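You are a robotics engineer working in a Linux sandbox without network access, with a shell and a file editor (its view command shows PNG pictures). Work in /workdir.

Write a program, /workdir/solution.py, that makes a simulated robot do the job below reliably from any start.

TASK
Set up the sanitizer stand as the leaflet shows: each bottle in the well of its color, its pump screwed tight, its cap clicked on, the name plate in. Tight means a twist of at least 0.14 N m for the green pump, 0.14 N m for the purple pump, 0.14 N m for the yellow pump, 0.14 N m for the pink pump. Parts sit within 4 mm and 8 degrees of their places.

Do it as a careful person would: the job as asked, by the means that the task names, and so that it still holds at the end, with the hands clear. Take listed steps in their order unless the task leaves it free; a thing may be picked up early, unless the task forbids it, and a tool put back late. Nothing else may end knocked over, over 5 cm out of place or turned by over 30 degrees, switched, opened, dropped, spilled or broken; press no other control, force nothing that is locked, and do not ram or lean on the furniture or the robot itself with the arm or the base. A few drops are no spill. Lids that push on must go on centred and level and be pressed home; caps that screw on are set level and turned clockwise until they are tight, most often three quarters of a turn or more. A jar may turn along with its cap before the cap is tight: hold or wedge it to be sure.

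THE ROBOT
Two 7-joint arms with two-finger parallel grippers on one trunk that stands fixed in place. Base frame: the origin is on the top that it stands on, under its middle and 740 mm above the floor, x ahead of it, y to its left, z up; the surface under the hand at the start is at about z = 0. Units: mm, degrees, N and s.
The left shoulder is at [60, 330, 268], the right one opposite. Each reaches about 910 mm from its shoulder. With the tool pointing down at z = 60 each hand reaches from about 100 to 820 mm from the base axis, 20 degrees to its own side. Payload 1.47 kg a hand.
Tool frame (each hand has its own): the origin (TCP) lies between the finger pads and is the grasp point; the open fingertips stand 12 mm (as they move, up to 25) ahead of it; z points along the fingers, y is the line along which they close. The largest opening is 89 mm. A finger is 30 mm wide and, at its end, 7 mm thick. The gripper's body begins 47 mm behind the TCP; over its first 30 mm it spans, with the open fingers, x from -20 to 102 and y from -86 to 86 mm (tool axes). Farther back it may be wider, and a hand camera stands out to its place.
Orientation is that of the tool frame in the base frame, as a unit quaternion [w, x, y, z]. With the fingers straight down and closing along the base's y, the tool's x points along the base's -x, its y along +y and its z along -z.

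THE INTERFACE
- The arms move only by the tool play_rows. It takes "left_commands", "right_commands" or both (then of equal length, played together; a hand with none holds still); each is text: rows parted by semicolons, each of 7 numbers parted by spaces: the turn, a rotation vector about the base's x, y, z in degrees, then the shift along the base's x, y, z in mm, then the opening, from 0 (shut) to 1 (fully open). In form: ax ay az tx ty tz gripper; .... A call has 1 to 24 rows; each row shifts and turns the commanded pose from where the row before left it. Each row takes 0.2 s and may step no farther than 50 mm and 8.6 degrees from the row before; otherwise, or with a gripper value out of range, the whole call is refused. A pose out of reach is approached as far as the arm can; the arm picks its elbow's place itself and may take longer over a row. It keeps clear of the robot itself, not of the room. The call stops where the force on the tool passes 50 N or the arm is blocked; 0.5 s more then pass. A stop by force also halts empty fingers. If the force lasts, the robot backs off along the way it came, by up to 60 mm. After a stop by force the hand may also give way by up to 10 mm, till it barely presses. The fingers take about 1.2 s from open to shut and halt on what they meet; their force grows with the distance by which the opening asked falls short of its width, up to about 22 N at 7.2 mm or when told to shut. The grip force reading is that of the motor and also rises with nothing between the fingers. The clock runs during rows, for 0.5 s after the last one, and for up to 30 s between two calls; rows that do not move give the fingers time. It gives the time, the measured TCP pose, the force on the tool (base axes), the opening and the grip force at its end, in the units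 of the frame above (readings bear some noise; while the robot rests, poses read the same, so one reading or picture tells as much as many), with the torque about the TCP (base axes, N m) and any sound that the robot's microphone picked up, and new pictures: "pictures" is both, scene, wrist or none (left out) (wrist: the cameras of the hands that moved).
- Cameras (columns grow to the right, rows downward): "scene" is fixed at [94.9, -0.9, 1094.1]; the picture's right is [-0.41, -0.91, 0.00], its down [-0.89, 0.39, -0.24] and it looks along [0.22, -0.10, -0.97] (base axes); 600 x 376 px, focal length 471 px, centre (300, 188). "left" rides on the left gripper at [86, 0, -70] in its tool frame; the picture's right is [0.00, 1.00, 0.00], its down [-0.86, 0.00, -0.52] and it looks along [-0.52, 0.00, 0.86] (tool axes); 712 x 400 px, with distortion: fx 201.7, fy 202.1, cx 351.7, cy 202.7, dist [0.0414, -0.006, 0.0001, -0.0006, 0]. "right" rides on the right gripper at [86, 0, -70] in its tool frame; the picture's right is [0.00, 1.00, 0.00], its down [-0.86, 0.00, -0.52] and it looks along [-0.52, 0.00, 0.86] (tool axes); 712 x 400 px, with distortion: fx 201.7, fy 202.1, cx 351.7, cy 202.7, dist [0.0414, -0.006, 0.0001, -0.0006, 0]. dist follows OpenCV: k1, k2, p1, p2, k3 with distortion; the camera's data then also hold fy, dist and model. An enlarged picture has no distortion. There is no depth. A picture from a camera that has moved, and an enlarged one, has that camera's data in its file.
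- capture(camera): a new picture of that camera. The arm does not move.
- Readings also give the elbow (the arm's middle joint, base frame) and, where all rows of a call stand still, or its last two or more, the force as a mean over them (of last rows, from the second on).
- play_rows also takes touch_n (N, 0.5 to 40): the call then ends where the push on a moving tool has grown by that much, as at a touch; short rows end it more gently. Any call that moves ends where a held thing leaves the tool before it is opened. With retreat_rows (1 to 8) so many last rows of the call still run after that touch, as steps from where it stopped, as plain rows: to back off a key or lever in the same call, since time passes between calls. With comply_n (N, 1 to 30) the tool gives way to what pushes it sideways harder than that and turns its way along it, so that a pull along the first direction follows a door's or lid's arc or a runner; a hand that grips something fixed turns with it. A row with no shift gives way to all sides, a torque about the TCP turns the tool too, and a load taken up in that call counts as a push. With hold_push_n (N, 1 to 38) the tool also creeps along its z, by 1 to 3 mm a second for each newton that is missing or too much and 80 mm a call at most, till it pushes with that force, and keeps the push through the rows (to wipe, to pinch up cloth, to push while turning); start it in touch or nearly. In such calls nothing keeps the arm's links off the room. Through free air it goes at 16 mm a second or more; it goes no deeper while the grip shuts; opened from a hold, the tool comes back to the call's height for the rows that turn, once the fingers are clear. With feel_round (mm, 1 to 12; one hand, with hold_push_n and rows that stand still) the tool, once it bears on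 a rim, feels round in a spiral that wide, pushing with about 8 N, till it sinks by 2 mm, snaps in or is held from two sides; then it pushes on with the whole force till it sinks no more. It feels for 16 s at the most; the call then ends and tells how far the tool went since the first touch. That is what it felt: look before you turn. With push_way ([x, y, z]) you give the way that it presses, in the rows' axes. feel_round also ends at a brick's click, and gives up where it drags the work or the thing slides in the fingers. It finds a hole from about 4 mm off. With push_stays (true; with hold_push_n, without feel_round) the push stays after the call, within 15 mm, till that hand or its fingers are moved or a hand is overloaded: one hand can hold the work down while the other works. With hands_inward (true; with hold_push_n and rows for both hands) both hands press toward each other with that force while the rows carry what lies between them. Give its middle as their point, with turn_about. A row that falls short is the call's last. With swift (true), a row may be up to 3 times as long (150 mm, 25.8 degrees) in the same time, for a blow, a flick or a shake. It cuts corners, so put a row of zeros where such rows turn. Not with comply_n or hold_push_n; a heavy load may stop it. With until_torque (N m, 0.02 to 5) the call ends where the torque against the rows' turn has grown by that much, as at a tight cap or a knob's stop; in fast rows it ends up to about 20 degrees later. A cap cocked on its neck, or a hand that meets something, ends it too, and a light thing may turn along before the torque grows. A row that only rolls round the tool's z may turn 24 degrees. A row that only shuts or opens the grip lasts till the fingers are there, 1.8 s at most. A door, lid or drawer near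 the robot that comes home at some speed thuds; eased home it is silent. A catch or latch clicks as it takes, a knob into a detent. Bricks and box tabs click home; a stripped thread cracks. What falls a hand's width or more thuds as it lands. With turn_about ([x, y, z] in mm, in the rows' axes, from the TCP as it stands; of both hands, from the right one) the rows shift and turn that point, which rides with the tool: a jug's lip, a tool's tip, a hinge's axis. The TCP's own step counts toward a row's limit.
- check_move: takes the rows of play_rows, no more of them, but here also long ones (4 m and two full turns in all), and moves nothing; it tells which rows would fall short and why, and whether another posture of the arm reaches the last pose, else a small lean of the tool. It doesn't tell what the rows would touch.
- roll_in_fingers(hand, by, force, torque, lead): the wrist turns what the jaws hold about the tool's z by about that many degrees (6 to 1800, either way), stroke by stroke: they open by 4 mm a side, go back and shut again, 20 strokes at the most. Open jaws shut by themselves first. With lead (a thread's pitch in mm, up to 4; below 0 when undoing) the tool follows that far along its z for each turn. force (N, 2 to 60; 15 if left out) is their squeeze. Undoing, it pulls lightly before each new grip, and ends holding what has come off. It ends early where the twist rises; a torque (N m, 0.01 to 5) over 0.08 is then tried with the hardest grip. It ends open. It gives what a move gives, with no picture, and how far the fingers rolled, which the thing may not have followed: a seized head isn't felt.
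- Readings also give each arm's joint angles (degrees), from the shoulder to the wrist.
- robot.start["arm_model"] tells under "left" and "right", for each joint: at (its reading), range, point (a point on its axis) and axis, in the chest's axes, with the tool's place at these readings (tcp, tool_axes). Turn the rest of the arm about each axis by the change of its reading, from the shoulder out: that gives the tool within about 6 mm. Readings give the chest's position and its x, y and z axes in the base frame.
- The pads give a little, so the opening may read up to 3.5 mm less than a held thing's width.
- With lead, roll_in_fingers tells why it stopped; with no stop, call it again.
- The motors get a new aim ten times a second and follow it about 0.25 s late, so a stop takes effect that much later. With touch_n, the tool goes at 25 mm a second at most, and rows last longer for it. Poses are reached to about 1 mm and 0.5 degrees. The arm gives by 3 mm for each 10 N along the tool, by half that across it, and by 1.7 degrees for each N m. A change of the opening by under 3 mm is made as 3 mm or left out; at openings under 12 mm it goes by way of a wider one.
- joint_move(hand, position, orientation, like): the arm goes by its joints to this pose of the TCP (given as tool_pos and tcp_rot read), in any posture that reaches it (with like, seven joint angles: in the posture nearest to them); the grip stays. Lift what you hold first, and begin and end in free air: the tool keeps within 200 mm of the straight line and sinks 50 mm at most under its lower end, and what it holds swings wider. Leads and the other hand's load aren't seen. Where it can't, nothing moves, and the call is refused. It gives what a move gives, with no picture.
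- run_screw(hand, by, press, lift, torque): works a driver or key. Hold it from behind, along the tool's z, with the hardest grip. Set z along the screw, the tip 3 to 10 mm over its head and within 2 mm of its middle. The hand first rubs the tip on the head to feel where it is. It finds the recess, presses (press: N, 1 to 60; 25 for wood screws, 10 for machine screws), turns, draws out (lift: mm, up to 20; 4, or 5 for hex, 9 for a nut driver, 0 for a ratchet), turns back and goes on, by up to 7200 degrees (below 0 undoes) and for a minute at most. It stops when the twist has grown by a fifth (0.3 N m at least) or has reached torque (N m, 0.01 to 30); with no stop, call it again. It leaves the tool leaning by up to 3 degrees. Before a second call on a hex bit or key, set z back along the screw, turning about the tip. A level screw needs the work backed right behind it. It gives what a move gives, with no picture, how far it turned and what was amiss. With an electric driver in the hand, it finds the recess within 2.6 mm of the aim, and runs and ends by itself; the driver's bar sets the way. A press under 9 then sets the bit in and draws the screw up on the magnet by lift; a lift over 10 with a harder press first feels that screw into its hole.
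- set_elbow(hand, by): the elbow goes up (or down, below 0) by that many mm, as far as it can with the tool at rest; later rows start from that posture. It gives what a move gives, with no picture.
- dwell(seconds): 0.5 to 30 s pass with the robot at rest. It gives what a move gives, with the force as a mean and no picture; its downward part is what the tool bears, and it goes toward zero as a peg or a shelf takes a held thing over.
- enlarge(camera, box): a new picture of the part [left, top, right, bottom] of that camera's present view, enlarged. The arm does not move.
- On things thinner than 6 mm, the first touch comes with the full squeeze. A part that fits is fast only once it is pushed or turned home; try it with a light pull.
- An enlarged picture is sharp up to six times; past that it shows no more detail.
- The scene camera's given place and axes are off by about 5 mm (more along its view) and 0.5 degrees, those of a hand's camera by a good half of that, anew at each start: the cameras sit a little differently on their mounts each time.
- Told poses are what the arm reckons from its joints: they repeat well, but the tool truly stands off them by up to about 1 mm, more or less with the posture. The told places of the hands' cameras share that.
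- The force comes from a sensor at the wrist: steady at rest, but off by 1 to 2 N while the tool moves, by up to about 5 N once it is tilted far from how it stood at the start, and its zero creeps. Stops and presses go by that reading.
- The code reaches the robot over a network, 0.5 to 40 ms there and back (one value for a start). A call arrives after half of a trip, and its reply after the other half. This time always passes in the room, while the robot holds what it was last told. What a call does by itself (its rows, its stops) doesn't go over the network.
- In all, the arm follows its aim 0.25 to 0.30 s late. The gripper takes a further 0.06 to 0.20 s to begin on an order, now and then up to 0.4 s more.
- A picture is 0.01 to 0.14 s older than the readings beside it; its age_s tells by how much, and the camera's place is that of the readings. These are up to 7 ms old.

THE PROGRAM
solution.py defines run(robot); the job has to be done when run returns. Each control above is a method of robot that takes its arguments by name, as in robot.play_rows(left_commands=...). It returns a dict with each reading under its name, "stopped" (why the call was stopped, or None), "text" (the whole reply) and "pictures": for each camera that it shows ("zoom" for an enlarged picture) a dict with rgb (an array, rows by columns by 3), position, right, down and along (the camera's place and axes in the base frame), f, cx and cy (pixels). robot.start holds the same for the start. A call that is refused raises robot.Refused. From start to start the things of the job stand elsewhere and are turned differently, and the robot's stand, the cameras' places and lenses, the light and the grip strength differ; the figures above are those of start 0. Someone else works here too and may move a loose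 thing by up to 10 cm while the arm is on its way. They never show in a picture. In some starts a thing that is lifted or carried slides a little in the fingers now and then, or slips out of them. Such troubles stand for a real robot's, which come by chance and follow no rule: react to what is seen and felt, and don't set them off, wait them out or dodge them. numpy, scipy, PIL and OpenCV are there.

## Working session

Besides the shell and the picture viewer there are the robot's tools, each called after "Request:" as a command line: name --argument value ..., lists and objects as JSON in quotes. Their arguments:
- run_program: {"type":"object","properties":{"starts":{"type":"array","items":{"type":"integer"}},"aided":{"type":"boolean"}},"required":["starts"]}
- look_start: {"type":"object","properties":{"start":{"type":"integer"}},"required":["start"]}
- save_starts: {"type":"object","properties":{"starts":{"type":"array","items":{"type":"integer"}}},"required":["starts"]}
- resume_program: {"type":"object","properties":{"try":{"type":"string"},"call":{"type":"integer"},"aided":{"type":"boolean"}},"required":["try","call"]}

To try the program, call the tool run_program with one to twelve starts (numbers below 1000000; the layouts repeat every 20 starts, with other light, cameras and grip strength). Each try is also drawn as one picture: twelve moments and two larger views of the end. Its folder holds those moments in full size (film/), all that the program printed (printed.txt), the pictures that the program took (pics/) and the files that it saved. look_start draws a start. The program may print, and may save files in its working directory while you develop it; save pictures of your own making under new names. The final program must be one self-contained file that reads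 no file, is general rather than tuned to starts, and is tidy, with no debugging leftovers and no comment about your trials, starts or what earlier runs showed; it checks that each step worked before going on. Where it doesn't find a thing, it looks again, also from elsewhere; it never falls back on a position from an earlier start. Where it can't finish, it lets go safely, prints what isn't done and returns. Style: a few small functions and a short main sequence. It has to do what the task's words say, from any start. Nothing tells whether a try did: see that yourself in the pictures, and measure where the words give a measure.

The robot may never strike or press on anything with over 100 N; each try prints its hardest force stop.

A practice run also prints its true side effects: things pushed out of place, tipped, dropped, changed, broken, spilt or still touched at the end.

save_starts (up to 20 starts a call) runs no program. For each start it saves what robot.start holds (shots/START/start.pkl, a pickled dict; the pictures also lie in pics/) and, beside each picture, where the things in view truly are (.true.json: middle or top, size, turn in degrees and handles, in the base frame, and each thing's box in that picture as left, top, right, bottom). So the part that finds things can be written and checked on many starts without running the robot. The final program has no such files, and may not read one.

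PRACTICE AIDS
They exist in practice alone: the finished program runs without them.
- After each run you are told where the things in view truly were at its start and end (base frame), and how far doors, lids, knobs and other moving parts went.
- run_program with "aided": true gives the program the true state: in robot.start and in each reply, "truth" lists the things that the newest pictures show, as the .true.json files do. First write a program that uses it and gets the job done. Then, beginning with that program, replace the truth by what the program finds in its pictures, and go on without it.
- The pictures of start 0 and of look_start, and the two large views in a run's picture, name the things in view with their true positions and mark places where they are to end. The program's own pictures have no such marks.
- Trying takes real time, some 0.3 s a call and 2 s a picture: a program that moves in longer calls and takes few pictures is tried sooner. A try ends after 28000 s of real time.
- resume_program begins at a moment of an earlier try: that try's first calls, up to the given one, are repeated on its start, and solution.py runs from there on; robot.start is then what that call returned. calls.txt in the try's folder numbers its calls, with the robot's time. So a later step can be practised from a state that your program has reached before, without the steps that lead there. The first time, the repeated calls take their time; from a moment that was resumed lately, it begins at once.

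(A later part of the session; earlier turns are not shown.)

```bash
cd /workdir && cat src/d_vision.py src/d_world.py
```

```text
# ---------------------------------------------------------------- pictures and fitting

# Middle and half width of the hue, and the saturation, once a picture is balanced to grey.
TINTS = {"green": (130, 50, 0.3), "purple": (262, 30, 0.36), "yellow": (54, 11.5, 0.56),
         "pink": (330, 32, 0.3), "teal": (195, 45, 0.18), "wood": (45, 22, 0.24)}
Edges = namedtuple("Edges", "points normals offsets weights")
Fit = namedtuple("Fit", "thing quality count")
# How far a thing may be expected to have turned about, and shifted along, each axis.
FREE, UPRIGHT, LEVEL = (30, 30, 30, 30, 30, 30), (0, 0, 30, 30, 30, 1), (0, 0, 30, 30, 30, 0)
NEARBY, LYING, STANDING = (4, 4, 4, 3, 3, 3), (4, 4, 4, 3, 3, 0), (0, 0, 3, 2.5, 2.5, 0)
SLIDING, MOUNT = (0, 4, 0, 2, 0, 3), (0.3, 0.3, 0.3, 0.3, 0.3, 0.3)


def grey_gains(rgb):
    """The channel gains that make the gripper's shell, and all that looks like it, grey."""
    pixels = cv2.blur(rgb.astype(np.float32), (5, 5))[::4, ::4]
    grey = unit(np.median(pixels[-4:, 70:108], axis=(0, 1)))
    pixels = unit(pixels[(pixels.min(2) > 50) & (pixels.max(2) < 250)])
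    for _ in range(5):
        grey = np.average(pixels, 0, np.exp(-(norm(pixels - grey, axis=1) / 0.035) ** 2) + 1e-9)
    return grey.max() / grey


def tint_of(rgb, tint):
    """How well each pixel matches a tint, from 0 to 1."""
    hue, saturation, value = cv2.split(cv2.cvtColor(rgb.astype(np.float32), cv2.COLOR_RGB2HSV))
    if tint == "dark":
        return np.clip(2.5 * (1 - value / (value.max(1, keepdims=True) + 1)), 0, 1)
    if tint == "grey":
        most = saturation.max(1, keepdims=True)
        return np.clip((most - saturation) / np.maximum(0.5 * most, 0.13), 0, 1)
    middle, width, full = TINTS[tint]
    off = np.abs((hue - middle + 180) % 360 - 180) / width
    full = full * np.where(value > 250, 0.6, 1 + 12 / (value + 1))
    return np.clip(saturation / full, 0, 1) * np.clip(3 - 2.5 * off, 0, 1)


class Picture:
    """A hand camera's picture, balanced and free of distortion."""

    def __init__(self, data, arm, arms):
        self.lens = np.array([[data["f"], 0, data["cx"]], [0, data.get("fy", data["f"]), data["cy"]], [0, 0, 1]])
        self.rgb = np.clip(data["rgb"] * arm.gains, 0, 255).astype(np.uint8)
        if data.get("dist") is not None:
            self.rgb = cv2.remap(self.rgb, *cv2.initUndistortRectifyMap(
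                self.lens, np.array(data["dist"]), None, self.lens, self.rgb.shape[1::-1], cv2.CV_32FC1),
                cv2.INTER_CUBIC)
        self.arm, self.tool = arm, arm.pose
        self.locate()
        self.patches = {}
        balls = np.vstack([MAST] + [b[0] for a in arms for b in a.balls(a.joints[None], loaded=False)])
        self.free = self.beside(balls) & (ndimage.minimum_filter(self.rgb.max(2), 5) > 0)

    def locate(self):
        self.pose = self.tool @ self.arm.mount @ CAMERA
        self.eye = self.pose[:3, 3]

    def beside(self, balls):
        """The pixels that none of the balls covers."""
        height, width = self.rgb.shape[:2]
        far = norm(balls[:, :3] - self.eye, axis=1)
        balls, far = balls[far > balls[:, 3] + 25], far[far > balls[:, 3] + 25]
        rays = self.rays(np.stack(np.meshgrid(np.arange(2, width + 2, 4), np.arange(2, height + 2, 4)), -1))
        cones = (balls[:, :3] - self.eye).T / np.sqrt(far ** 2 - (balls[:, 3] + 2) ** 2)
        free = (rays.astype(np.float32) @ cones.astype(np.float32)).max(-1) < 1
        return np.kron(free, np.ones((4, 4), bool))[:height, :width]

    def rays(self, pixels):
        return unit(np.insert(pixels, 2, 1, axis=-1) @ (self.pose[:3, :3] @ inv(self.lens)).T)

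    def project(self, points):
        seen = (points - self.eye) @ self.pose[:3, :3] @ self.lens.T
        return np.where(seen[..., 2:] > 5, seen[..., :2] / np.maximum(seen[..., 2:], 5), -1e4).astype(np.float32)

    def sample(self, image, points):
        """The image's values at a two-dimensional array of points; zero beyond its rim."""
        return cv2.remap(image.astype(np.uint8, copy=False), self.project(points), None, cv2.INTER_LINEAR)

    def shows(self, points):
        return self.sample(self.free.view(np.uint8), points) > 0

    def frames(self, corners):
        """Whether a solid lies in front of the camera and at least partly within the picture."""
        pixels = self.project(corners)
        return pixels.min() > -5e3 and (pixels.max(0) > 0).all() and (pixels.min(0) < self.free.shape[::-1]).all()

    def unexplained(self, tint, things):
        """The patches of a tint that none of the things accounts for, and the pixels that they do."""
        if tint not in self.patches:
            self.patches[tint] = (tint_of(cv2.blur(self.rgb, (3, 3)), tint) > 0.6) & self.free
        known = np.zeros(self.free.shape, np.uint8)
        for thing in things:
            for piece in (piece for piece in thing.pieces if piece.tint == tint):
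                corners = placed(thing.pose, piece.corners)
                if self.frames(corners):
                    cv2.fillConvexPoly(known, cv2.convexHull(self.project(corners)).astype(np.int32), 1)
        known = cv2.dilate(known, np.ones((9, 9))) > 0
        patches = (self.patches[tint] & ~known).astype(np.uint8)
        outlines = cv2.findContours(patches, cv2.RETR_EXTERNAL, cv2.CHAIN_APPROX_SIMPLE)[0]
        return [cv2.convexHull(line) for line in outlines if cv2.contourArea(line) > 40], known

    def outline(self, corners):
        """Points along the outline of a convex solid, and the ways out of it across the sight lines."""
        hull = corners[cv2.convexHull(self.project(corners), returnPoints=False)[:, 0]]
        sides = np.roll(hull, -1, 0) - hull
        marks = np.concatenate([[0], np.cumsum(norm(np.cross(sides, unit(hull - self.eye)), axis=1))])
        count = int(3 * np.sqrt(marks[-1])) + 1
        share, side = np.modf(np.interp((np.arange(count) + 0.5) / count * marks[-1], marks, range(len(marks))))
        side = side.astype(int) % len(hull)
        points = hull[side] + share[:, None] * sides[side]
        return points, unit(np.cross(sides[side], points - self.eye))

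    def edges(self, points, normals, tint, reach):
        """How far along each normal the outline really lies, and how much to trust that."""
        steps = np.linspace(-1.3, 1.3, 41) * reach
        rgb = self.sample(self.rgb, points[:, None] + normals[:, None] * steps[:, None]).astype(np.float32)
        pixel = norm(points[0] - self.eye) / self.lens[0, 0]
        blur = max(1, 0.7 * pixel / (steps[1] - steps[0]))
        if tint == "line":
            smooth, gap = ndimage.gaussian_filter1d(rgb, blur, 1), int(3.5 / (steps[1] - steps[0])) + 1
            wide = np.pad(smooth, ((0, 0), (gap, gap), (0, 0)), "edge")
            both = ((smooth - wide[:, :-2 * gap]) * (smooth - wide[:, 2 * gap:])).sum(2)
            score = clear = np.sqrt(np.maximum(both, 0)) / 30
        else:
            shade = unit(rgb + 20) if tint in COLOURS else rgb
            score = clear = norm(ndimage.gaussian_filter1d(shade, blur, 1, 1), axis=2) * blur / 10
            if tint != "white":
                inside = tint_of(rgb, "dark" if tint == "teal" else tint)
                clear = -ndimage.gaussian_filter1d(inside, 2 * blur, 1, 1) * 8 * blur
                score = score * np.clip(clear, 0, 0.7)
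        best = (score * (1 - 0.3 * (steps / reach) ** 2))[:, 3:-3].argmax(1) + 3
        found = clear[np.arange(len(best)), best] > 0.45
        return Edges(points, normals, steps[best], found / np.hypot(0.6, pixel))


def hidden(eye, points, things, tint=None, own=None):
    """Which points lie behind a piece of the things, or in line with a piece of the same tint."""
    covered, far = np.zeros(len(points), bool), norm(points - eye, axis=1)
    pieces = [(thing, piece) for thing in things for piece in thing.pieces]
    bounds = np.concatenate([thing.bounds for thing in things])
    centres, radii = bounds[:, :3] - eye, bounds[:, 3]
    near = ((points - eye) / far[:, None] @ centres.T) ** 2 > (centres ** 2).sum(1) - radii ** 2
    for i in np.flatnonzero(near.any(0) & (radii < 1000)):
        thing, piece = pieces[i]
        if piece is not own:
            limit = np.inf if piece.tint == tint and tint in TINTS else 1 - 5 / far
            covered |= piece.entry(placed(thing.inverse, eye)[0], placed(thing.inverse, points), 0.7) < limit
    return covered


def measure(things, pictures, others, reach):
    """The edges that the pictures show near the outlines of the things."""
    found = [Edges(np.zeros((0, 3)), np.zeros((0, 3)), np.zeros(0), np.zeros(0))]
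    pieces = [(thing, piece) for thing in things for piece in thing.pieces + MARKS.get(thing.kind, [])]
    for picture, (thing, piece) in itertools.product(pictures, pieces):
        corners = placed(thing.pose, piece.corners)
        if piece.tint and picture.frames(corners):
            points, normals = picture.outline(corners)
            sides = points[:, None] + normals[:, None] * [[-2], [2]]
            glaring = (picture.sample(picture.rgb, sides) > 245).all((1, 2)) & (piece.tint not in TINTS)
            seen = picture.shows(sides).all(1) & ~glaring
            if seen.any():
                seen[seen] = ~hidden(picture.eye, points[seen], [*things, *others], piece.tint, piece)
            if seen.any():
                found.append(picture.edges(points[seen], normals[seen], piece.tint, reach))
    return Edges(*map(np.concatenate, zip(*found)))


def leverage(edges, pose):
    """How far each edge moves for a turn about, and a shift along, each axis of a pose."""
    moments = np.radians(np.cross(edges.points - pose[:3, 3], edges.normals))
    return np.hstack([moments @ pose[:3, :3], edges.normals @ pose[:3, :3]])


def adjust(slopes, offsets, weights, back, freedom, reach):
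    """The change that explains the offsets best, with outliers ignored and a pull toward back."""
    change, stiffness = np.zeros(len(back)), (np.array(freedom) + 1e-4) ** -2
    for scale in reach * np.array([1, 0.5, 0.3, 0.2, 0.2, 0.2]):
        trusted = slopes.T * (weights / (1 + ((offsets - slopes @ change) / scale) ** 2)) ** 2 / 10
        change = np.linalg.solve(trusted @ slopes + np.diag(stiffness), trusted @ offsets + back * stiffness)
    return change


def fit(thing, pictures, others, freedom, reaches=(12, 6, 3.5), pivot=None, load=()):
    """Moves a model and its load onto their outlines, as freely as is given for each turn and shift of the pivot.
    Returns it, the share of its outline that is borne out, and how many points of that were in view."""
    pivot = shift(thing.pose[:3, 3]) if pivot is None else pivot
    first, motion = inv(pivot) @ thing.pose, np.eye(4)
    for reach in reaches:
        carried = [part.at(pivot @ motion @ inv(pivot) @ part.pose) for part in load]
        edges = measure([thing, *carried], pictures, others, reach)
        slopes = leverage(edges, pivot @ shift(motion[:3, 3]))
        change = adjust(slopes, *edges[2:], difference(motion, np.eye(4)), freedom, reach)
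        motion = moved(motion, change)
        thing = thing.at(pivot @ motion @ first)
    near = (edges.weights > 0) * np.exp(-((edges.offsets - slopes @ change) * edges.weights / 2) ** 2)
    return Fit(thing, near.sum() / (len(near) + 3), len(near))


def track(thing, pictures, others, freedom, pivot=None, load=()):
    """Fits a thing near its last place, unless one farther off explains the pictures clearly better."""
    near = fit(thing, pictures, others, freedom, (4, 3.5), pivot, load)
    far = fit(thing, pictures, others, 6 * np.array(freedom), (12, 8, 5, 3.5), pivot, load)
    return far if far.quality * min(1, (far.count + 10) / (near.count + 10)) > near.quality + 0.1 else near


def mount_by_fingers(picture):
    """How far a camera sits off its place on the hand, from where it sees the open fingers."""
    picture.free[:] = True
    fingers = fit(Thing("fingers", pose=picture.tool), [picture], [], (0, 0, 0, 9, 9, 9), (9, 6, 4, 3, 2))[0]
    return inv(fingers.pose) @ picture.tool


def calibrate(arms, things, pictures, others):
    """Corrects how the cameras sit, so that all pictures agree on where the things stand."""
    count, first = len(arms) + len(things), [arm.mount for arm in arms]
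    for reach in (5, 3):
        rows = []
        for (i, thing), picture in itertools.product(enumerate(things, len(arms)), pictures):
            edges = measure([thing], [picture], [other for other in others if other is not thing], reach)
            slopes = np.zeros((len(edges.points), count, 6))
            slopes[:, i] = leverage(edges, shift(thing.pose[:3, 3]))
            slopes[:, arms.index(picture.arm)] = -leverage(edges, picture.tool)
            rows.append((slopes.reshape(-1, 6 * count), *edges[2:]))
        back = np.zeros((count, 6))
        back[:len(arms)] = [difference(arm.mount, mount) for arm, mount in zip(arms, first)]
        changes = adjust(*map(np.concatenate, zip(*rows)), back.ravel(),
                         MOUNT * len(arms) + LEVEL * len(things), reach).reshape(-1, 6)
        for arm, change in zip(arms, changes):
            arm.mount = moved(arm.mount, change)
        for thing, change in zip(things, changes[len(arms):]):
            thing.place(moved(thing.pose, change))
        for picture in pictures:
            picture.locate()


# ---------------------------------------------------------------- what stands where

CELL = 4.0
BENCH = np.stack(np.meshgrid(np.arange(0, 900, CELL), np.arange(-1100, 1100, CELL), 0, indexing="ij"), -1)[:, :, 0]
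PARTS = [*itertools.product(("bottle", "pump", "cap"), COLOURS), ("plate", "teal")]


def bare_wood(pictures):
    """A map of the bench: for each cell, the share of the pictures that show wood there."""
    seen = np.array([picture.shows(BENCH) for picture in pictures])
    wood = seen * [tint_of(picture.sample(picture.rgb, BENCH), "wood") for picture in pictures]
    return (wood.sum(0) / np.maximum(seen.sum(0), 1)).astype(np.float32)


def footprints(wood, half_x, half_y, yaws, allowed=True, open_back=False):
    """The poses of the rectangles that stand out best from the wood."""
    span = np.arange(-60, 61) * CELL
    cells, matches = np.stack(np.meshgrid(span, span, 0, indexing="ij"), -1)[:, :, 0], []
    for yaw in yaws:
        x, y, _ = np.moveaxis(cells @ spin(yaw * Z)[:3, :3], -1, 0)
        outside = np.maximum(np.abs(x) - half_x, np.abs(y) - half_y)
        pattern = outside * np.exp(-(outside / 7) ** 2) * ((y < 0) | (not open_back))
        matches.append((cv2.filter2D(wood, -1, pattern) * allowed).ravel())
    matches, places = np.array(matches), BENCH.reshape(-1, 3)
    for _ in range(8):
        turn, cell = np.unravel_index(matches.argmax(), matches.shape)
        yield shift(places[cell]) @ spin(yaws[turn] * Z)
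        matches[:, norm(places - places[cell], axis=1) < 25] = 0


def best_fit(fits):
    return max(fits, key=lambda result: result.quality, default=Fit(None, 0, 0))


def right_way_up(plate, pictures):
    """The plate, turned so that its lettering lies in its upper half."""
    lines = placed(plate.pose, [[(x, 0, z) for x in range(-45, 46)] for z in (14, 26)])
    lower, upper = sum(picture.sample(picture.rgb, lines).std(1).sum(1) for picture in pictures)
    return plate if upper > lower else plate.at(plate.pose @ UPSIDE_DOWN["plate"])


class World:
    """All that has been seen: the room, the stand and the loose parts."""

    def __init__(self):
        self.room = [Thing("wall"), Thing("wall", pose=frame(-330 * X, X, Y)), Thing("mast")]
        self.parts, self.lost, self.trays, self.unexplored = {}, {}, [], []
        self.low = self.high = self.stand = self.leaflet = None

    def obstacles(self, *but):
        return [thing for thing in [*self.room, *self.unexplored, *self.parts.values()] if thing not in but]

    def find_walls(self, pictures):
        """The bench stands in a corner, with walls along its right and its far edge."""
        wood = ndimage.binary_opening((bare_wood(pictures) > 0.7) & (BENCH[..., 0] > 100), np.ones((9, 9)))
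        self.low, self.high = BENCH[wood].min(0) * Y, BENCH[wood].max(0) + 200 * Z
        self.room += [Thing("wall", pose=frame(self.low - 5, Y)), Thing("wall", pose=frame(self.high - 20, -X, Y))]
        self.unexplored = [Thing("wall", pose=shift(150 * Z)),
                           Thing("wall", pose=frame((self.high[0] - 230) * X, heading(180, LEAFLET_LEAN), Y))]

    def find_stand(self, pictures):
        stands = [Thing("stand", pose=deck @ spin(yaw * Z) @ shift(11 * Y))
                  for deck in footprints(bare_wood(pictures), 130, 51, range(0, 180, 3)) for yaw in (0, 180)]
        return best_fit(fit(stand, pictures, [], LEVEL, load=[part.at(stand.pose @ self.stand.inverse @ part.pose)
                                                              for part in self.load(self.stand)])
                        for stand in stands).thing

    def find_furniture(self, pictures):
        wood = bare_wood(pictures)
        foot = next(footprints(wood, 210, 40, [-90], BENCH[..., 0] > self.high[0] - 250, True))
        self.leaflet = Thing("leaflet", pose=frame(placed(foot, -40 * Y)[0], heading(180, LEAFLET_LEAN), -Y))
        self.stand = self.find_stand(pictures)
        for kind, side in (("rack", -1), ("tray", 1)):
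            beside = side * (BENCH[..., 1] - self.stand.pose[1, 3]) > 150
            pose = next(footprints(wood, 135, 160, range(-120, -59, 2), beside))
            self.trays.append(fit(Thing(kind, pose=pose), pictures, self.room, LEVEL, (8, 5))[0])
        self.room += [self.leaflet, *self.trays, self.stand]
        self.unexplored = []

    def floor(self, point):
        """The height of the table or tray under a point."""
        return 4.0 * any(box_distance(tray, placed(inv(tray.pose), point * (X + Y) + Z))[0] < 0 for tray in self.trays)

    def settle(self, thing):
        """Sets a part that nearly rests on the bench exactly on it. Tells how freely it may be fitted."""
        at, (x, _, z) = thing.pose[:3, 3], thing.pose[:3, :3].T
        upright = thing.kind != "pump" and abs(z[2]) > 0.99
        pose = frame(at, z * Z, x) if upright else thing.pose
        height = placed(pose, thing.pieces[0].corners)[:, 2].min() - self.floor(thing.middle)
        if abs(height) > 4.5 or thing.kind == "plate" and upright:
            return NEARBY
        thing.place(shift(-height * Z) @ pose)
        return STANDING if upright else LYING

    def goal(self, thing):
        """Where a part belongs."""
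        x, y = (0, SLOT_Y) if thing.kind == "plate" else (WELLS[thing.colour], 0)
        return self.stand.pose @ shift((x, y, DECK + SEATS.get(thing.kind, 0)))

    def seated(self, thing):
        """Whether a part is in its place, even if it is not yet fast."""
        off = inv(self.goal(thing)) @ thing.pose
        return off[2, 2] > 0.97 and norm(off[:3, 3]) < {"pump": 16, "cap": 9}.get(thing.kind, 7)

    def load(self, thing):
        return [part for part in self.parts.values() if thing is self.stand and self.seated(part)]

    def sightings(self, tint, pictures):
        """The points at which unexplained patches of a tint meet, the likeliest first."""
        things, points, maps = self.obstacles(), [np.zeros((0, 3))], []
        for picture in pictures:
            patches, known = picture.unexplained(tint, things)
            votes = (known | ~picture.free).astype(np.uint8)
            for patch in patches:
                moments = cv2.moments(patch)
                ray = picture.rays(np.array([moments["m10"], moments["m01"]]) / moments["m00"])
                line = picture.eye + np.outer(np.arange(4, 160, 4) - picture.eye[2], ray / min(ray[2], -0.01))
                printed = hidden(picture.eye, line[:1], [self.leaflet])[0]
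                cv2.fillConvexPoly(votes, patch, 1 if printed else 2)
                beside = np.clip(line - self.high, 0, 250 * Y)
                points.append(line[(box_distance(self, line - beside) <= 0) & ~printed])
            maps.append(cv2.GaussianBlur(votes * 100, (0, 0), picture.lens[0, 0] / 100))
        points, found = np.vstack(points)[:30000], []
        if len(points):
            votes = sum((picture.sample(votes, points[None])[0] / 100 - 1) * picture.shows(points[None])[0]
                        * ~hidden(picture.eye, points, things) for picture, votes in zip(pictures, maps))
            while votes.max() > 1 and len(found) < 5:
                found.append(points[votes.argmax()])
                votes[norm(points - found[-1], axis=1) < 35] = 0
        return found

    def sharpest(self, point, pictures, own=None, count=6):
        """The pictures that show a point best, no two of them from one place."""
        chosen, things = [], self.obstacles(own)
        for picture in sorted(pictures, key=lambda p: norm(p.eye - point) / p.lens[0, 0]):
            if (len(chosen) < count and picture.shows(point[None, None]).all()
                    and all(norm(picture.eye - other.eye) > 10 for other in chosen)
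                    and not hidden(picture.eye, point[None], things)[0]):
                chosen.append(picture)
        return chosen

    def guesses(self, kind, point, toppled):
        """The poses from which to fit a part that was sighted at a point, and how freely."""
        foot, guesses = shift((*point[:2], self.floor(point))), []
        yaws = {"bottle": (0, 30, 60), "pump": (), "cap": (0,), "plate": range(0, 180, 15)}[kind]
        for yaw, offset in itertools.product(yaws, (-35, 0, 35) if kind == "plate" else (0,)):
            guesses.append((foot @ spin(yaw * Z) @ shift(offset * X), UPRIGHT))
        if toppled or kind == "pump":
            yaws = range(0, 180, 15) if kind == "plate" else range(0, 360, 45)
            axes = [heading(yaw, rise) for yaw in yaws for rise in (5, -40, 50)] + [heading(0, 89)]
            guesses += [(frame(point, axis, np.cross(axis, Z)) @ shift(-MIDDLES[kind] * Z), FREE) for axis in axes]
        return guesses

    def identify(self, kinds, colour, point, pictures):
        """The part that best explains a sighting, and how well."""
        things, pictures, fits = self.obstacles(), self.sharpest(point, pictures), []
        for kind in kinds if len(pictures) > 1 else ():
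            rough = [(fit(Thing(kind, colour, pose), pictures[:3], [], freedom, (14, 8)), freedom)
                     for pose, freedom in self.guesses(kind, point, (kind, colour) in self.lost)]
            for result, freedom in sorted(rough, key=lambda pair: -pair[0].quality)[:len(rough) // 8 + 1]:
                fits.append(fit(result.thing, pictures, things, freedom, (10, 6, 4, 3.5)))
        return best_fit(result for result in fits if result.thing.outskirts(0)[:, 2].min() > -16)

    def search(self, wanted, pictures, qualities=(0.6, 0.5)):
        """Looks for the wanted parts among all that the known things do not account for."""
        for needed, colour in itertools.product(qualities, (*COLOURS, "teal")):
            tried = []
            while kinds := [kind for kind, tint in wanted if tint == colour and (kind, tint) not in self.parts]:
                points = [p for p in self.sightings(colour, pictures) if all(norm(p - q) > 20 for q in tried)]
                if not points:
                    break
                tried.append(points[0])
                thing, quality, _ = self.identify(kinds, colour, points[0], pictures)
                if quality > needed:
                    self.add(right_way_up(thing, pictures) if colour == "teal" and thing.key in self.lost else thing)

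    def add(self, thing):
        self.settle(thing)
        self.parts[thing.key] = thing
        self.lost.pop(thing.key, None)

    def lose(self, thing):
        self.lost[thing.key] = self.parts.pop(thing.key, thing)

    def compare(self, thing, pictures, freedom):
        """A thing's pose in the pictures and how far it has moved: inf if it is gone, nan if they do not tell."""
        load = self.load(thing)
        found = track(thing, pictures, self.obstacles(thing, *load), freedom, load=load)
        if found.count < 20 or found.quality < 0.45:
            return thing.pose, np.inf if found.count >= 20 and found.quality < 0.25 else np.nan
        return found.thing.pose, found.thing.distance(thing)

    def refit(self, thing, pictures, freedom):
        pose, distance = self.compare(thing, pictures, freedom)
        self.move(thing, pose)
        return distance

    def move(self, thing, pose):
        for part in self.load(thing):
            part.place(pose @ thing.inverse @ part.pose)
        thing.place(pose)

    def check_near(self, picture, things):
        """Loses the parts that a picture ought to show from near by, but does not show where they were."""
        for thing in things:
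            if norm(thing.middle - picture.eye) < 280:
                found = fit(thing, [picture], self.obstacles(thing), NEARBY, (6, 4.5))
                if found.count > 18 and found.quality < 0.2:
                    self.lose(thing)
```

```bash
cd /workdir && cat src/e_motion.py src/f_look.py
```

```text
# ---------------------------------------------------------------- moving

ELBOW_PLAY, CRUISE = 4.5, 270.0
# Where an idle hand waits, the best place first: its distance from the shoulder, and how far it swings out.
PARKING = [(320, 60), (320, 40), (320, 20), (320, 0), (320, -20), (400, 0), (400, -20), (480, 0), (480, -20)]
Plan = namedtuple("Plan", "cost choice knots rises postures tightness")


class Setback(Exception):
    """A step that did not work and may be tried again."""


def grips(gap, width):
    return max(0.4, width - 4.5) < gap < width + 4


def parking(arm):
    """The poses in which an arm may wait, and their ranks."""
    places = [[frame(arm.points[0] + distance * heading(out * arm.side) + 100 * Z, -Z, heading(yaw))]
              for distance, out in PARKING for yaw in range(0, 360, 45)]
    return places, np.arange(len(places)) // 8


class Mover:
    """Moves the arms so that they keep clear of each other and of all that the world holds."""

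    def __init__(self, robot, world):
        self.robot, self.world = robot, world
        self.arms = [Arm(name, robot.start) for name in ("left", "right")]
        self.opening = {arm: 1.0 for arm in self.arms}
        self.rng = np.random.default_rng(0)

    def other(self, arm):
        return self.arms[arm is self.arms[0]]

    def call(self, control, **arguments):
        try:
            reply = getattr(self.robot, control)(**arguments)
        except self.robot.Refused as refusal:
            raise Setback(f"{control} was refused: {refusal}") from None
        for arm in self.arms:
            arm.read(reply)
            if arm.held and not grips(arm.gap, arm.width):
                self.world.lose(arm.held)
                arm.held = None
        return reply

    def room(self, arm, joints, with_hand=True):
        """For each posture, how far the arm is from coming too near to anything."""
        other = self.other(arm)
        robot = np.vstack([MAST] + [b[0] for b in other.balls(other.joints[None])])
        robot = robot[robot[:, 3] > 6]
        upper, fore, hand = arm.balls(joints)
        things = self.world.obstacles(arm.held, other.held) + list(self.world.lost.values())
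        links, bulk = np.concatenate([upper[:, 5:], fore], 1), hand[:, hand[0, :, 3] > 6]
        gaps = [clearance(things, links, 70) - 12, ball_gap(links, robot) - 25, ball_gap(bulk, robot) - 25,
                ball_gap(bulk, upper) - 24, ball_gap(fore[:, -12:], upper) - 10,
                ball_gap(bulk, fore[:, :-13]) - 5]
        if with_hand:
            gaps += [clearance(things, hand, 70) - 15, clearance(PILLARS, hand, 70)]
        return np.min(gaps, 0)

    def propose(self, arm, goals, daring):
        """Ways to the goals: four knots each, and how far the elbow rises at each knot."""
        count, here = len(goals), arm.coordinates(arm.pose[None])
        way = arm.coordinates(goals) - here
        way[:, 5] = way[:, 5] % 360 - 360 * (np.arange(count) % 2)
        bold = daring * self.rng.uniform(0, 1, (count, 1, 1))
        shares = np.abs([[0], [0], [1], [1]] - np.sqrt(bold) * self.rng.uniform(0, [[0], [0.5], [0.5], [0]], (count, 4, 1)))
        knots = here + way[:, None] * shares
        knots[:, 1:3, 2] = np.maximum(knots[:, 1:3, 2], CRUISE - SHOULDER[2])
        detour = self.rng.normal(0, [90, 35, 60, 20, 20, 30], (count, 2, 6))
        detour[:, :, 2] = np.abs(detour[:, :1, 2]) * 1.5
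        knots[:, 1:3] += bold * detour
        rises = self.rng.choice([-110, -60, -30, -12, 12, 30, 60, 110], (count, 4))
        return knots, rises * (self.rng.uniform(0, 1, (count, 4)) < 0.55 * np.sqrt(daring))

    def rehearse(self, arm, knots, rises):
        """The postures along each way, and the least freedom to move that they leave."""
        joints, ease, passed = np.tile(arm.joints, (len(knots), 1)), np.full(len(knots), 40.0), []
        slack = max(0, 1 - arm.follow(joints[:1], arm.pose[None])[1][0])
        steps = int(np.abs(np.diff(knots, axis=1) / [40, 7, 40, 12, 12, 16]).max()) + 1
        for knot in range(4):
            some = np.flatnonzero(rises[:, knot] * (ease > 0))
            if len(some):
                stages, sure = arm.lift_elbow(joints[some], rises[some, knot])
                ease[some[~sure]] = -1
                for stage in stages[1::2]:
                    joints[some] = stage
                    passed.append(joints.copy())
            for point in np.linspace(knots[:, knot], knots[:, min(knot + 1, 3)], steps + 1 if knot < 3 else 1):
                live = np.flatnonzero(ease > 0)
                if len(live):
                    joints[live], now = arm.follow(joints[live], arm.poses(point[live]))
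                    ease[live] = np.minimum(ease[live], now + slack)
                passed.append(joints.copy())
        return np.stack(passed, 1), ease

    def room_to_work(self, arm, joints, paths):
        """The least room that the arm has as it follows each path of tool poses."""
        room, joints = np.full(len(joints), 40.0), joints.copy()
        for step in range(paths.shape[1]):
            live = np.flatnonzero(room > 0)
            if len(live):
                joints[live], ease = arm.follow(joints[live], paths[live, step])
                room[live] = np.min([room[live], ease, self.room(arm, joints[live], step == 0)], 0)
        return room

    def drafts(self, arm, paths, costs, daring, choices=None):
        """Plans that end well, the best first. What they would meet on their way is still open."""
        choices = choices or range(len(paths))
        choices = np.repeat(choices, 2 * (max(1, 200 // len(choices)) if daring else 1))
        knots, rises = self.propose(arm, paths[choices, 0], daring)
        passed, ease = self.rehearse(arm, knots, rises)
        live = np.flatnonzero(ease > 0)
        rooms = self.room_to_work(arm, passed[live, -1], paths[choices[live]])
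        effort = (rises != 0).sum(1) / 4 + norm(np.diff(passed, axis=1), axis=2).sum(1) / 200
        plans = [Plan(costs[choices[i]] + effort[i] + 30 / (room + 2) + 10 / (ease[i] + 2), choices[i],
                      knots[i], rises[i], passed[i], 30 / (room + 2)) for i, room in zip(live, rooms) if room > 0]
        return sorted(plans, key=lambda plan: plan.cost)

    def plan(self, arm, paths, costs=0.0, efforts=(0, 0.3, 1, 0.5, 1, 1.4)):
        """The best way to the beginning of one of the paths, such that the arm can follow it."""
        paths, costs, best, promising = np.asarray(paths), np.zeros(len(paths)) + costs, None, set()
        for turn, daring in enumerate(efforts if len(paths) else ()):
            drafts = self.drafts(arm, paths, costs, daring, turn > 2 and sorted(promising))[:40]
            promising.update(plan.choice for plan in drafts[:15])
            for plan in drafts:
                if best and plan.cost > best.cost:
                    break
                room = self.room(arm, np.vstack([arm.joints, plan.postures]))
                spare = (room - np.minimum(0, np.maximum.accumulate(room) - 1)).min()
                if spare > 0 and not (best and plan.cost + 4 / (spare + 2) > best.cost):
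                    best = plan._replace(cost=plan.cost + 4 / (spare + 2))
                    if spare > 15:
                        break
            if best and best.tightness < 2 + 3 * daring and costs[best.choice] < costs.min() + 1 + 3 * daring:
                break
        return best

    def travel(self, arm, paths, costs=0.0, plan=None):
        """Takes the tool to the beginning of the best of the paths, and tells which that is.
        Where there is no way, it tries again from another posture."""
        arm.parked = False
        for turn in range(5 if len(paths) else 0):
            plan = plan or self.plan(arm, paths, costs)
            if plan and self.carry_out(arm, plan):
                return plan.choice
            places, ranks = parking(arm)
            if turn and not plan and (detour := self.plan(arm, places, self.rng.permutation(ranks))):
                self.carry_out(arm, detour)
            plan = None
        raise Setback(f"the {arm.name} arm has no free way")

    def park(self, arm):
        places, ranks = parking(arm)
        arm.parked = ranks[self.travel(arm, places, ranks)] < 6

    def make_way(self, arm):
        other = self.other(arm)
        if not (other.parked or other.held):
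            with suppress(Setback):
                self.park(other)

    def carry_out(self, arm, plan):
        """Plays a plan for as long as the arm goes as rehearsed, and tells whether it did."""
        way = []
        for knot, rise in enumerate(plan.rises):
            if rise and not (self.sweep(arm, way) and self.lift_elbow(arm, rise)):
                return False
            way = way * (not rise) + list(arm.poses(np.linspace(plan.knots[knot], plan.knots[min(knot + 1, 3)], 150)))
        return self.sweep(arm, way)

    def lift_elbow(self, arm, rise):
        expected = arm.lift_elbow(arm.joints[None], np.array([rise]))[0][-1]
        self.call("set_elbow", hand=arm.name, by=float(rise + np.sign(rise) * ELBOW_PLAY))
        return np.abs(arm.joints - expected).max() < 6

    def sweep(self, arm, way):
        """Plays a closely spaced way of tool poses in the longest rows that are allowed. Tells if it arrived."""
        poses = [arm.pose]
        for pose, following in zip(way, way[1:]):
            step = inv(poses[-1]) @ following
            if norm(step[:3, 3]) > 40 or np.trace(step) < 2 + 2 * np.cos(np.radians(8.4)):
                poses.append(pose)
        steps = [difference(a, b) for a, b in zip(poses, poses[1:] + way[-1:])]
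        if norm(steps) > 1 and (stopped := self.play(arm, steps)["stopped"]):
            raise Setback(stopped)
        return not way or norm(difference(arm.pose, way[-1])) < 4

    def play(self, arm, steps, **options):
        for done in range(0, len(steps), 24):
            rows = [" ".join(f"{v:.3f}" for v in (*step, self.opening[arm])) for step in steps[done:done + 24]]
            reply = self.call("play_rows", **{arm.name + "_commands": "; ".join(rows)}, **options)
            if reply["stopped"]:
                break
        return reply

    def glide(self, arm, pose, pace=25.0, **options):
        """Moves the tool straight to a pose, by pace mm a row. Tells whether it stopped short."""
        change = difference(arm.pose, pose)
        count = int(max(norm(change[:3]) / 7, norm(change[3:]) / pace)) + 1
        stopped = norm(change) > 1 and self.play(arm, [change / count] * count, **options)["stopped"]
        return stopped or norm(difference(arm.pose, pose)) > 4

    def grip(self, arm, gap):
        self.opening[arm] = min(gap / OPEN, 1)
        self.play(arm, np.zeros((2, 6)))


# ---------------------------------------------------------------- looking

FINGER_BOX, NEAR_BOX, FAR_BOX = (232, 215, 472, 350), (178, 0, 534, 200), (210, 150, 494, 310)
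VIEWS = np.array([frame(0 * Z, -Z, heading(yaw)) @ spin(-tilt * Y) @ shift(-CAMERA[:3, 3] - 270 * heading(180, 68))
                  for yaw in range(0, 360, 30) for tilt in (-70, -55, -22, 0, 20, 35)])


class Scout(Mover):
    """Takes the cameras to where they see well, and keeps the world up to date."""

    def __init__(self, robot):
        super().__init__(robot, World())
        self.searches = Counter()

    def picture(self, arm, box=None):
        reply = (self.robot.capture(camera=arm.name) if box is None
                 else self.robot.enlarge(camera=arm.name, box=[int(side) for side in box]))
        return Picture(next(iter(reply["pictures"].values())), arm, self.arms)

    def zoom(self, arm, points):
        """An enlarged picture that takes in the points."""
        seen = placed(inv(arm.pose @ CAMERA), points)
        pixels = np.clip(seen[:, :2] / np.maximum(seen[:, 2:], 10) * 204 + (352, 203), 0, (712, 400))
        half = np.clip((np.ptp(pixels, axis=0) / (1.78, 1)).max() / 2 + 8, 36, 200) * np.array([1.78, 1])
        middle = np.clip((pixels.min(0) + pixels.max(0)) / 2, half, (712, 400) - half)
        return self.picture(arm, (*(middle - half), *(middle + half)))

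    def arms_for(self, point):
        """The free arms, the handier one first."""
        return sorted((arm for arm in self.arms if not arm.held), key=lambda arm: -arm.side * point[1] + 100 * arm.parked)

    def view(self, arm, point, earlier=(), own=None):
        """Takes the camera to where it sees a point freely, from another side than the earlier pictures."""
        poses, other = shift(point) @ VIEWS, self.other(arm)
        eyes, things = (poses @ CAMERA)[:, :3, 3], self.world.obstacles(own)
        costs = np.array([10 * hidden(eye, point + WAYS[::3] * (25, 25, 8), things).mean() for eye in eyes])
        sights = np.insert(np.linspace(eyes, 0.8 * point + 0.2 * eyes, 12, axis=1), 3, 10, 2)
        costs += 10 * (ball_gap(sights, np.hstack(other.balls(other.joints[None]))) < 0)
        costs += 10 * (poses[:, 2, 3] < 150)
        for picture in earlier:
            costs += np.maximum(0, 60 - angle(eyes - point, picture.eye - point)) / 10
        self.travel(arm, poses[:, None], costs)

    def survey(self):
        """Finds the walls, then passes each camera over its half of the bench and finds all the rest."""
        world, pictures = self.world, []
        for arm in self.arms:
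            arm.mount = mount_by_fingers(self.picture(arm, FINGER_BOX))
            pictures += [self.picture(arm), self.picture(arm, NEAR_BOX)]
        world.find_walls(pictures)
        stations = world.low[1] + 150 + 195 * np.arange(6)
        choices = list(itertools.product((0, -40, 40, -80), (0, -25, 25)))
        for arm, y in zip(np.repeat(self.arms[::-1], 3), stations[[2, 1, 0, 5, 4, 3]]):
            self.make_way(arm)
            with suppress(Setback):
                self.travel(arm, [[frame((400 + x, y, 290), -Z, heading(yaw))] for x, yaw in choices],
                            [abs(x) / 40 + abs(yaw) / 10 for x, yaw in choices])
                pictures += [self.picture(arm, box) for box in (NEAR_BOX, FAR_BOX, None)]
        world.find_furniture(pictures)
        world.search(PARTS, pictures)
        world.lost = {key: Thing(*key, world.trays[0].pose) for key in PARTS if key not in world.parts}
        self.sharpen(pictures)

    def sharpen(self, pictures):
        """Calibrates both cameras with views of the stand from other sides, then corrects all places."""
        world = self.world
        for arm in np.repeat(self.arms, 2):
            with suppress(Setback):
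                self.make_way(arm)
                self.view(arm, world.stand.middle, [p for p in pictures if p.arm is arm][-2:], world.stand)
                pictures.append(self.picture(arm, NEAR_BOX))
        standing = [thing for thing in world.parts.values() if world.settle(thing) == STANDING]
        sharp = [picture for picture in pictures if picture.lens[0, 0] > 300]
        calibrate(self.arms, [world.stand, *standing], sharp, world.obstacles())
        for tray in world.trays:
            world.refit(tray, sharp, STANDING)
        for thing in (thing for thing in world.parts.values() if thing not in standing):
            world.refit(thing, world.sharpest(thing.middle, pictures, thing), FREE if thing.kind == "pump" else UPRIGHT)
            world.settle(thing)

    def views_of(self, point, count):
        """Pictures of a point from several sides. After each side it yields all that it has taken."""
        pictures, arms = [], self.arms_for(point)
        while arms and len(pictures) < 2 * count:
            try:
                self.make_way(arms[0])
                self.view(arms[0], point, pictures[::2])
            except Setback:
                arms.pop(0)
            else:
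                pictures += [self.picture(arms[0]), self.zoom(arms[0], point + 100 * WAYS)]
                yield pictures

    def find(self, key):
        """Looks for a lost part, first where it last was, then all over the bench."""
        world, last = self.world, self.world.lost[key]
        spots = [np.array([x, y, 20]) for x in (200, 420) for y in np.linspace(world.low[1] + 170, world.high[1] - 50, 5)]
        spots.sort(key=lambda spot: norm(spot - last.middle))
        for spot in [np.minimum(last.middle, world.high * (X + Y) + 60 * Z), *spots]:
            for pictures in itertools.islice(self.views_of(spot, 3), 1, None):
                found = track(last, pictures[1::2], world.obstacles(), NEARBY)
                if found.quality > 0.65:
                    world.add(found.thing)
                world.search(list(world.lost), pictures, [0.65 if len(pictures) < 6 else 0.55])
                if key not in world.parts and len(pictures) == 6 and found.quality > 0.45 and found.count > 40:
                    world.add(found.thing)
                if key in world.parts:
                    return
        print(f"The {last} is nowhere to be seen.")
        self.searches[key] += 1

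    def find_lost(self):
        for key in PARTS:
            if key in self.world.lost and self.searches[key] < 2:
                self.find(key)
```

```bash
cd /workdir && cat src/g_grasp.py src/h_work.py
```

```text
# ---------------------------------------------------------------- planning grasps

Grasp = namedtuple("Grasp", "tool width cost margin", defaults=[1.5])
Way = namedtuple("Way", "cost grasp path")
PLAY, MAKESHIFT = 10.0, 5.0


def pinch(point, width, depth, tilt, cost=0.0, yaw=0.0):
    """A grasp from a part's top, tilted about the closing line, with the point so deep between the pads."""
    return Grasp(frame(point, -Z, heading(yaw)) @ spin(tilt * Y) @ shift((depth - fingertip(width)) * Z), width, cost)


def turned(grasp, pose, **changes):
    return grasp._replace(tool=pose @ grasp.tool, **changes)


def body_grasps(width, tilts, holds):
    return [pinch(z * Z, width, depth, tilt, cost) for tilt in tilts for z, depth, cost in holds]


ASLANT = [side * tilt for tilt in (30, 45, 65, 90, 115, 135, 150) for side in (-1, 1)]
GRASPS = {
    "bottle": body_grasps(44, range(-120, 121, 20), [(68, 18, 0), (66, 8, 1.5)])
              + [pinch((93 + heading(abs(tilt)) @ (7, 15.5, 0)) * Z, 22, 7, tilt, MAKESHIFT, yaw)
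                 for tilt in (0, 20, -20, 40, -40, 60, -60, 90, -90) for yaw in (0, 45)],
    "pump": body_grasps(32, range(-150, 151, 15), [(0, 9, 0), (0, 5, 1.5)]) + body_grasps(16, ASLANT, [(39, 6, MAKESHIFT)])
            + body_grasps(4, ASLANT, [(-42, 6, MAKESHIFT), (-62, 6, MAKESHIFT), (-82, 5, 6), (-50, 3.5, 8)]),
    "cap": body_grasps(31, range(-180, 180, 15), [(22, 11, 0), (28, 7, 1.5), (17, 3, 1.5)])
           + [turned(pinch(0 * Z, 36, 6, tilt, MAKESHIFT, yaw), frame(18 * Z, X, Y))
              for tilt in (-30, 0, 30) for yaw in (0, 180)],
    "plate": [pinch((x, 0, 33), 4, 7, tilt, abs(x) / 15) for x in range(-44, 45, 22) for tilt in (-20, 0, 20)]
             + [turned(pinch(0 * Z, 40, 1.7, 0, 2 - abs(x) / 22, yaw), frame((x, 0, 20), Y, X), margin=-1)
                for x in (-44, -22, 22, 44) for yaw in (0, 180)]}
TURNS = {kind: np.array([spin(turn * Z) for turn in range(0, 360, step)])
         for kind, step in (("bottle", 90), ("pump", 15), ("cap", 15), ("plate", 180))}
HOSTS = {"bottle": ["stand"], "pump": ["bottle", "stand", "rack"], "cap": ["pump"], "plate": ["stand"]}
# How a part may be put down, the best way first.
RESTS = {"bottle": [np.eye(4), frame((-48, 0, 22), X, Z)], "pump": [frame((20, 0, 16), X, Z)],
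         "cap": [np.eye(4), frame((-18, 0, 15.5), X, Z), UPSIDE_DOWN["cap"]], "plate": [np.eye(4), frame(2 * Z, X, Y)]}
# Ways to take a part from its place: up, sideways and up again.
EXITS = [(20, 0, 50), (20, 0, 105), (20, 0, 160)] + [
    (up, side * sideways, 140 - up) for sideways in (40, 90) for up in (40, 10) for side in (-1, 1)]


def hosts_of(thing, others):
    """The things that an upright part is stuck in or on."""
    load = placed_balls(thing.pose, BALLS[thing.kind])
    return [other for other in others
            if other.kind in HOSTS[thing.kind] and thing.pose[2, 2] > 0.9 and clearance([other], load) < -2.5]


def exit_paths(tools, exit):
    """For each tool pose, the poses that lead to it from free air, always in the plane of the pads."""
    sideways = unit(np.cross(Z, tools[:, :3, 1]))
    up = np.cross(tools[:, :3, 1], sideways)
    paths = np.repeat(tools[:, None], 4, 1)
    paths[:, 2::-1, :3, 3] += np.cumsum(np.stack([up, sideways, up], 1) * np.array(exit)[:, None], 1)
    return paths


def along(paths, spacing):
    legs = zip(paths.swapaxes(0, 1), paths.swapaxes(0, 1)[1:])
    return np.concatenate([np.linspace(a, b, int(np.ceil(norm(a[0] - b[0]) / spacing)), False) for a, b in legs])


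def path_room(thing, grasp, paths, others, hosts):
    """For each path, the least room that the open hand and the part in it have. The part may go on
    touching what it touches now."""
    tools, hand = along(paths, 11), hand_balls(grasp.width + PLAY)
    room = clearance(others + PILLARS, placed_balls(tools, hand), 20)
    load = placed_balls(along(paths, 3) @ inv(grasp.tool), BALLS[thing.kind])
    load_room = clearance([other for other in others if other not in hosts], load, 20)
    load_room = load_room[:-2].min(0) - np.clip(load_room[-1], -3, 0)
    beside = clearance([thing.at(np.eye(4))], placed_balls(grasp.tool @ inv(paths[:, -1]) @ tools, hand), 2)
    beside = beside.min(0) - np.minimum(beside[-1], 0) * (grasp.margin < 0)
    in_the_open = clearance(others, np.hstack([placed_balls(tools[0], hand), load[0]])) > 16
    return np.where(in_the_open & (beside > grasp.margin - 1), np.minimum(room.min(0), 3 * load_room + 3), -np.inf)


def find_ways(world, thing, poses, grasps, costs=itertools.repeat(0)):
    """The ways in which a hand could take a part from one of the poses, or leave it there."""
    others, found = world.obstacles(thing), []
    hosts = hosts_of(thing.at(poses[0]), others)
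    costs = np.repeat([cost for cost, _ in zip(costs, poses)], len(TURNS[thing.kind]))
    poses = np.concatenate([pose @ TURNS[thing.kind] for pose in poses])
    for grasp in grasps:
        tools = poses @ grasp.tool
        slant, lean = angle(tools[:, :3, 2], -Z), np.abs(tools[:, 2, 1])
        left = np.flatnonzero((slant < 95) & (lean < 0.8))
        room = np.full(len(tools), -np.inf)
        room[left] = clearance(others + PILLARS, placed_balls(tools[left], hand_balls(grasp.width + PLAY)), 20)
        for rank, exit in enumerate(EXITS[:3] if hosts else EXITS):
            if len(left := np.flatnonzero(room > grasp.margin)):
                paths = exit_paths(tools[left], exit)
                for i, path, free in zip(left, paths, path_room(thing, grasp, paths, others, hosts)):
                    if free > grasp.margin:
                        cost = 20 / (min(free, room[i]) + 3) + (slant[i] / 50) ** 2 + 10 * lean[i] ** 2 + rank / 8
                        found.append(Way(cost + costs[i] + grasp.cost, grasp, path))
                    if free >= min(room[i], 6):
                        room[i] = -np.inf
    return sorted(found, key=lambda way: way.cost)


def ways_to_take(world, thing):
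    pose = thing.pose
    if thing.kind in ("pump", "cap"):
        pose = frame(pose[:3, 3], pose[:3, 2], Z if abs(pose[2, 2]) < 0.98 else X)
    return find_ways(world, thing, [pose], GRASPS[thing.kind])


def split(ways):
    return np.reshape([way.path for way in ways], (-1, 4, 4, 4)), np.array([way.cost for way in ways])


def grasps_in(ways):
    return list({id(way.grasp): way.grasp for way in ways}.values())


def ways_to_goal(world, thing, grasps):
    """Ways to put a part in its place. Held by the neck, a bottle may turn and miss its square well."""
    grasps = [grasp for grasp in grasps if thing.kind != "bottle" or grasp.cost < MAKESHIFT]
    leans = (0, 3, 6, 9) if thing.kind == "plate" else (0,)
    poses = [world.goal(thing) @ shift((6 + THREAD * (thing.kind == "pump")) * Z) @ spin(lean * X) @ shift(-6 * Z) for lean in leans]
    return find_ways(world, thing, poses, grasps, [lean / 6 for lean in leans])


def ways_to_offer(world, thing, grasps):
    """Ways to hold a part out to the other hand."""
    side = np.copysign(1, thing.middle[1] - world.stand.middle[1])
    return find_ways(world, thing, [frame((380, world.stand.middle[1] + 230 * side, 180), Z - side * Y, X)], grasps)


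def ways_aside(world, thing, grasps):
    """Ways to put a part down where there is the most room round it. If it lies, then with its
    top away from the nearer shoulder, as that is how it can be taken best."""
    spots = BENCH[60:110:5, ::5].reshape(-1, 3)
    spots = spots[spots[:, 1] < world.high[1] - 120]
    low, high = (np.insert(spots + z * Z, 3, 0, 1)[:, None] for z in (15, 85))
    room = np.minimum(clearance(world.obstacles(thing, world.room[0], *world.trays), low, 140),
                      clearance(world.trays[:1], high, 140))
    for tray, reach in zip(world.trays, (1, -1)):
        outside = (np.abs(placed(tray.inverse, spots)) - tray.high)[:, :2].max(1)
        room = np.minimum(room, 3 * np.maximum(outside, reach * outside))
    room -= np.abs(spots[:, 1] - world.stand.middle[1]) / 20 + np.abs(spots[:, 0] - 370) / 5
    poses, costs = [], []
    for _ in range(4):
        spot = spots[room.argmax()]
        outward = frame(spot + world.floor(spot) * Z, Z, spot - SHOULDER * (1, np.copysign(1, spot[1]), 0))
        for (rank, rest), yaw in itertools.product(enumerate(RESTS[thing.kind]), range(-90, 91, 30)):
            poses.append(outward @ spin(yaw * Z) @ rest)
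            costs.append(5 * rank ** 2 + (yaw / 50) ** 2 - room.max() / 15)
        room[norm(spots - spot, axis=1) < 100] = -np.inf
    return find_ways(world, thing, poses, grasps, costs)


# ---------------------------------------------------------------- taking and putting


class Handler(Scout):
    """Takes parts up and puts them down."""

    def __init__(self, robot):
        super().__init__(robot)
        self.failures, self.doubtful = Counter(), set()

    def loose(self, *but):
        """The parts that lie about, neither on the stand nor in a hand."""
        but = [*but, *self.world.load(self.world.stand), *(arm.held for arm in self.arms)]
        return [thing for thing in self.world.parts.values() if thing not in but]

    def choose(self, thing, takes, puts):
        """The arm and the plan by which to take a part so that it can be put down afterwards."""
        for arm in self.arms_for(thing.middle) if puts else ():
            self.make_way(arm)
            self.grip(arm, takes[0].grasp.width + PLAY)
            later = {}
            for daring in (0, 0.5, 1):
                for plan in self.drafts(arm, *split(puts[:400]), daring):
                    grasp = id(puts[plan.choice].grasp)
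                    later[grasp] = min(plan.cost + 3 * self.failures[thing.key, grasp], later.get(grasp, np.inf))
            ways = sorted((way._replace(cost=way.cost + later[id(way.grasp)]) for way in takes
                           if id(way.grasp) in later), key=lambda way: way.cost)
            plan = self.plan(arm, *split(ways[:30])) or len(ways) > 30 and self.plan(arm, *split(ways[:500]))
            if plan:
                return arm, ways[plan.choice], plan
        return None

    def pick(self, thing, find):
        """Takes a part up so that it can be put down in one of the ways that find gives.
        Returns the arm that holds it, or None if there is no such grasp."""
        takes = ways_to_take(self.world, thing)
        choice = self.choose(thing, takes, find(self.world, thing, grasps_in(takes)))
        if choice:
            self.take(thing, *choice)
        return choice and choice[0]

    def take(self, thing, arm, way, plan):
        world, before, width = self.world, thing.inverse, way.grasp.width
        if way.grasp.cost >= MAKESHIFT:
            self.doubtful.add(thing.key)
        self.travel(arm, [way.path], plan=plan)
        self.grip(arm, width + PLAY)
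        count = len(world.parts)
        world.check_near(self.picture(arm), self.loose(thing))
        if world.refit(thing, [self.zoom(arm, thing.outskirts(20))], world.settle(thing)) > 6:
            world.lose(thing)
        if len(world.parts) < count:
            raise Setback("something has been moved")
        path = thing.pose @ before @ way.path
        blocked = any(self.glide(arm, pose, touch_n=6) for pose in path[1:])
        if not blocked or norm(difference(arm.pose, path[3])) < 3:
            self.grip(arm, 0)
        if grips(arm.gap, width):
            arm.held, arm.hold, arm.width = thing, inv(way.grasp.tool), width
            if (giver := self.other(arm)).held:
                self.release(giver, np.array([giver.pose @ shift(-60 * Z)]))
        else:
            self.grip(arm, width + PLAY)
            world.lose(thing)
        self.withdraw(arm, path)
        if not arm.held:
            self.failures[thing.key, id(way.grasp)] += 1
            raise Setback(f"the fingers did not get the {thing}")

    def withdraw(self, arm, path):
        """Goes back along a path, from as far as the tool has come on it."""
        come = norm(path[:, :3, 3] - path[0, :3, 3], axis=1) < norm(arm.pose[:3, 3] - path[0, :3, 3]) - 8
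        for pose in path[come][::-1]:
            if self.glide(arm, pose, 15) and not arm.held:
                self.glide(arm, pose, 15)

    def measure_hold(self, arm, doubt):
        """Looks how a part sits in the fingers, and tells how far it has slid. If it seems to have,
        or in doubt, the other hand's camera looks from the side as well."""
        thing, pivot, other = arm.held, arm.pose @ shift(15 * Z), self.other(arm)
        pictures, others = [self.zoom(arm, thing.outskirts(12))], self.world.obstacles(thing)
        found = track(thing, pictures, others, SLIDING, pivot)
        if doubt or found.quality < 0.4 or found.thing.distance(thing) > 2.5:
            with suppress(Setback):
                self.view(other, thing.middle, pictures, thing)
                pictures.append(self.zoom(other, thing.outskirts(30)))
            self.make_way(arm)
            starts = [pivot @ spin(turn * Y) @ inv(pivot) @ shift(-drop * Z) @ thing.pose
                      for turn in range(-30, 31, 10) for drop in (0, 8)]
            found = best_fit(fit(thing.at(pose), pictures, others, 4 * np.array(SLIDING), (10, 6, 4, 3.5), pivot)
                             for pose in starts)
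        slid, arm.hold = found.thing.distance(thing), inv(arm.pose) @ found.thing.pose
        thing.place(found.thing.pose)
        return slid

    def bring(self, arm, find, doubt=False):
        """Carries the held part to above where it is to go. Returns the path that leads down."""
        self.make_way(arm)
        for turn in range(4):
            if arm.held:
                ways, hold = find(self.world, arm.held, [Grasp(inv(arm.hold), arm.width, 0, -1.5)])[:200], arm.hold
                path = ways[self.travel(arm, *split(ways))].path
                if arm.held and self.measure_hold(arm, doubt and not turn) < 6 and arm.held:
                    return path @ hold @ inv(arm.hold)
        raise Setback("the part does not stay in the fingers")

    def lower(self, arm, path, force=4):
        """Follows a path down until the part bears on something. Tells how far above its end that is."""
        if not any(self.glide(arm, pose, touch_n=force) for pose in path[:3] if pose[2, 3] < arm.pose[2, 3] + 6):
            self.glide(arm, shift(-8 * Z) @ path[3], 2.5, touch_n=force)
        return arm.pose[2, 3] - path[3, 2, 3]

    def release(self, arm, path):
        arm.held = None
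        self.grip(arm, arm.width + PLAY)
        self.withdraw(arm, path)

    def put_aside(self, arm):
        path = self.bring(arm, ways_aside)
        self.lower(arm, path, 3)
        self.release(arm, path)

    def let_go(self):
        """Puts what is held down at a free place or, failing that, right below the hand."""
        for arm in self.arms:
            with suppress(Setback):
                if arm.held:
                    self.put_aside(arm)
            if arm.held:
                path = np.linspace(arm.pose, shift(-arm.pose[2, 3] * Z) @ arm.pose, 4)
                self.lower(arm, path, 3)
                self.release(arm, path)
```

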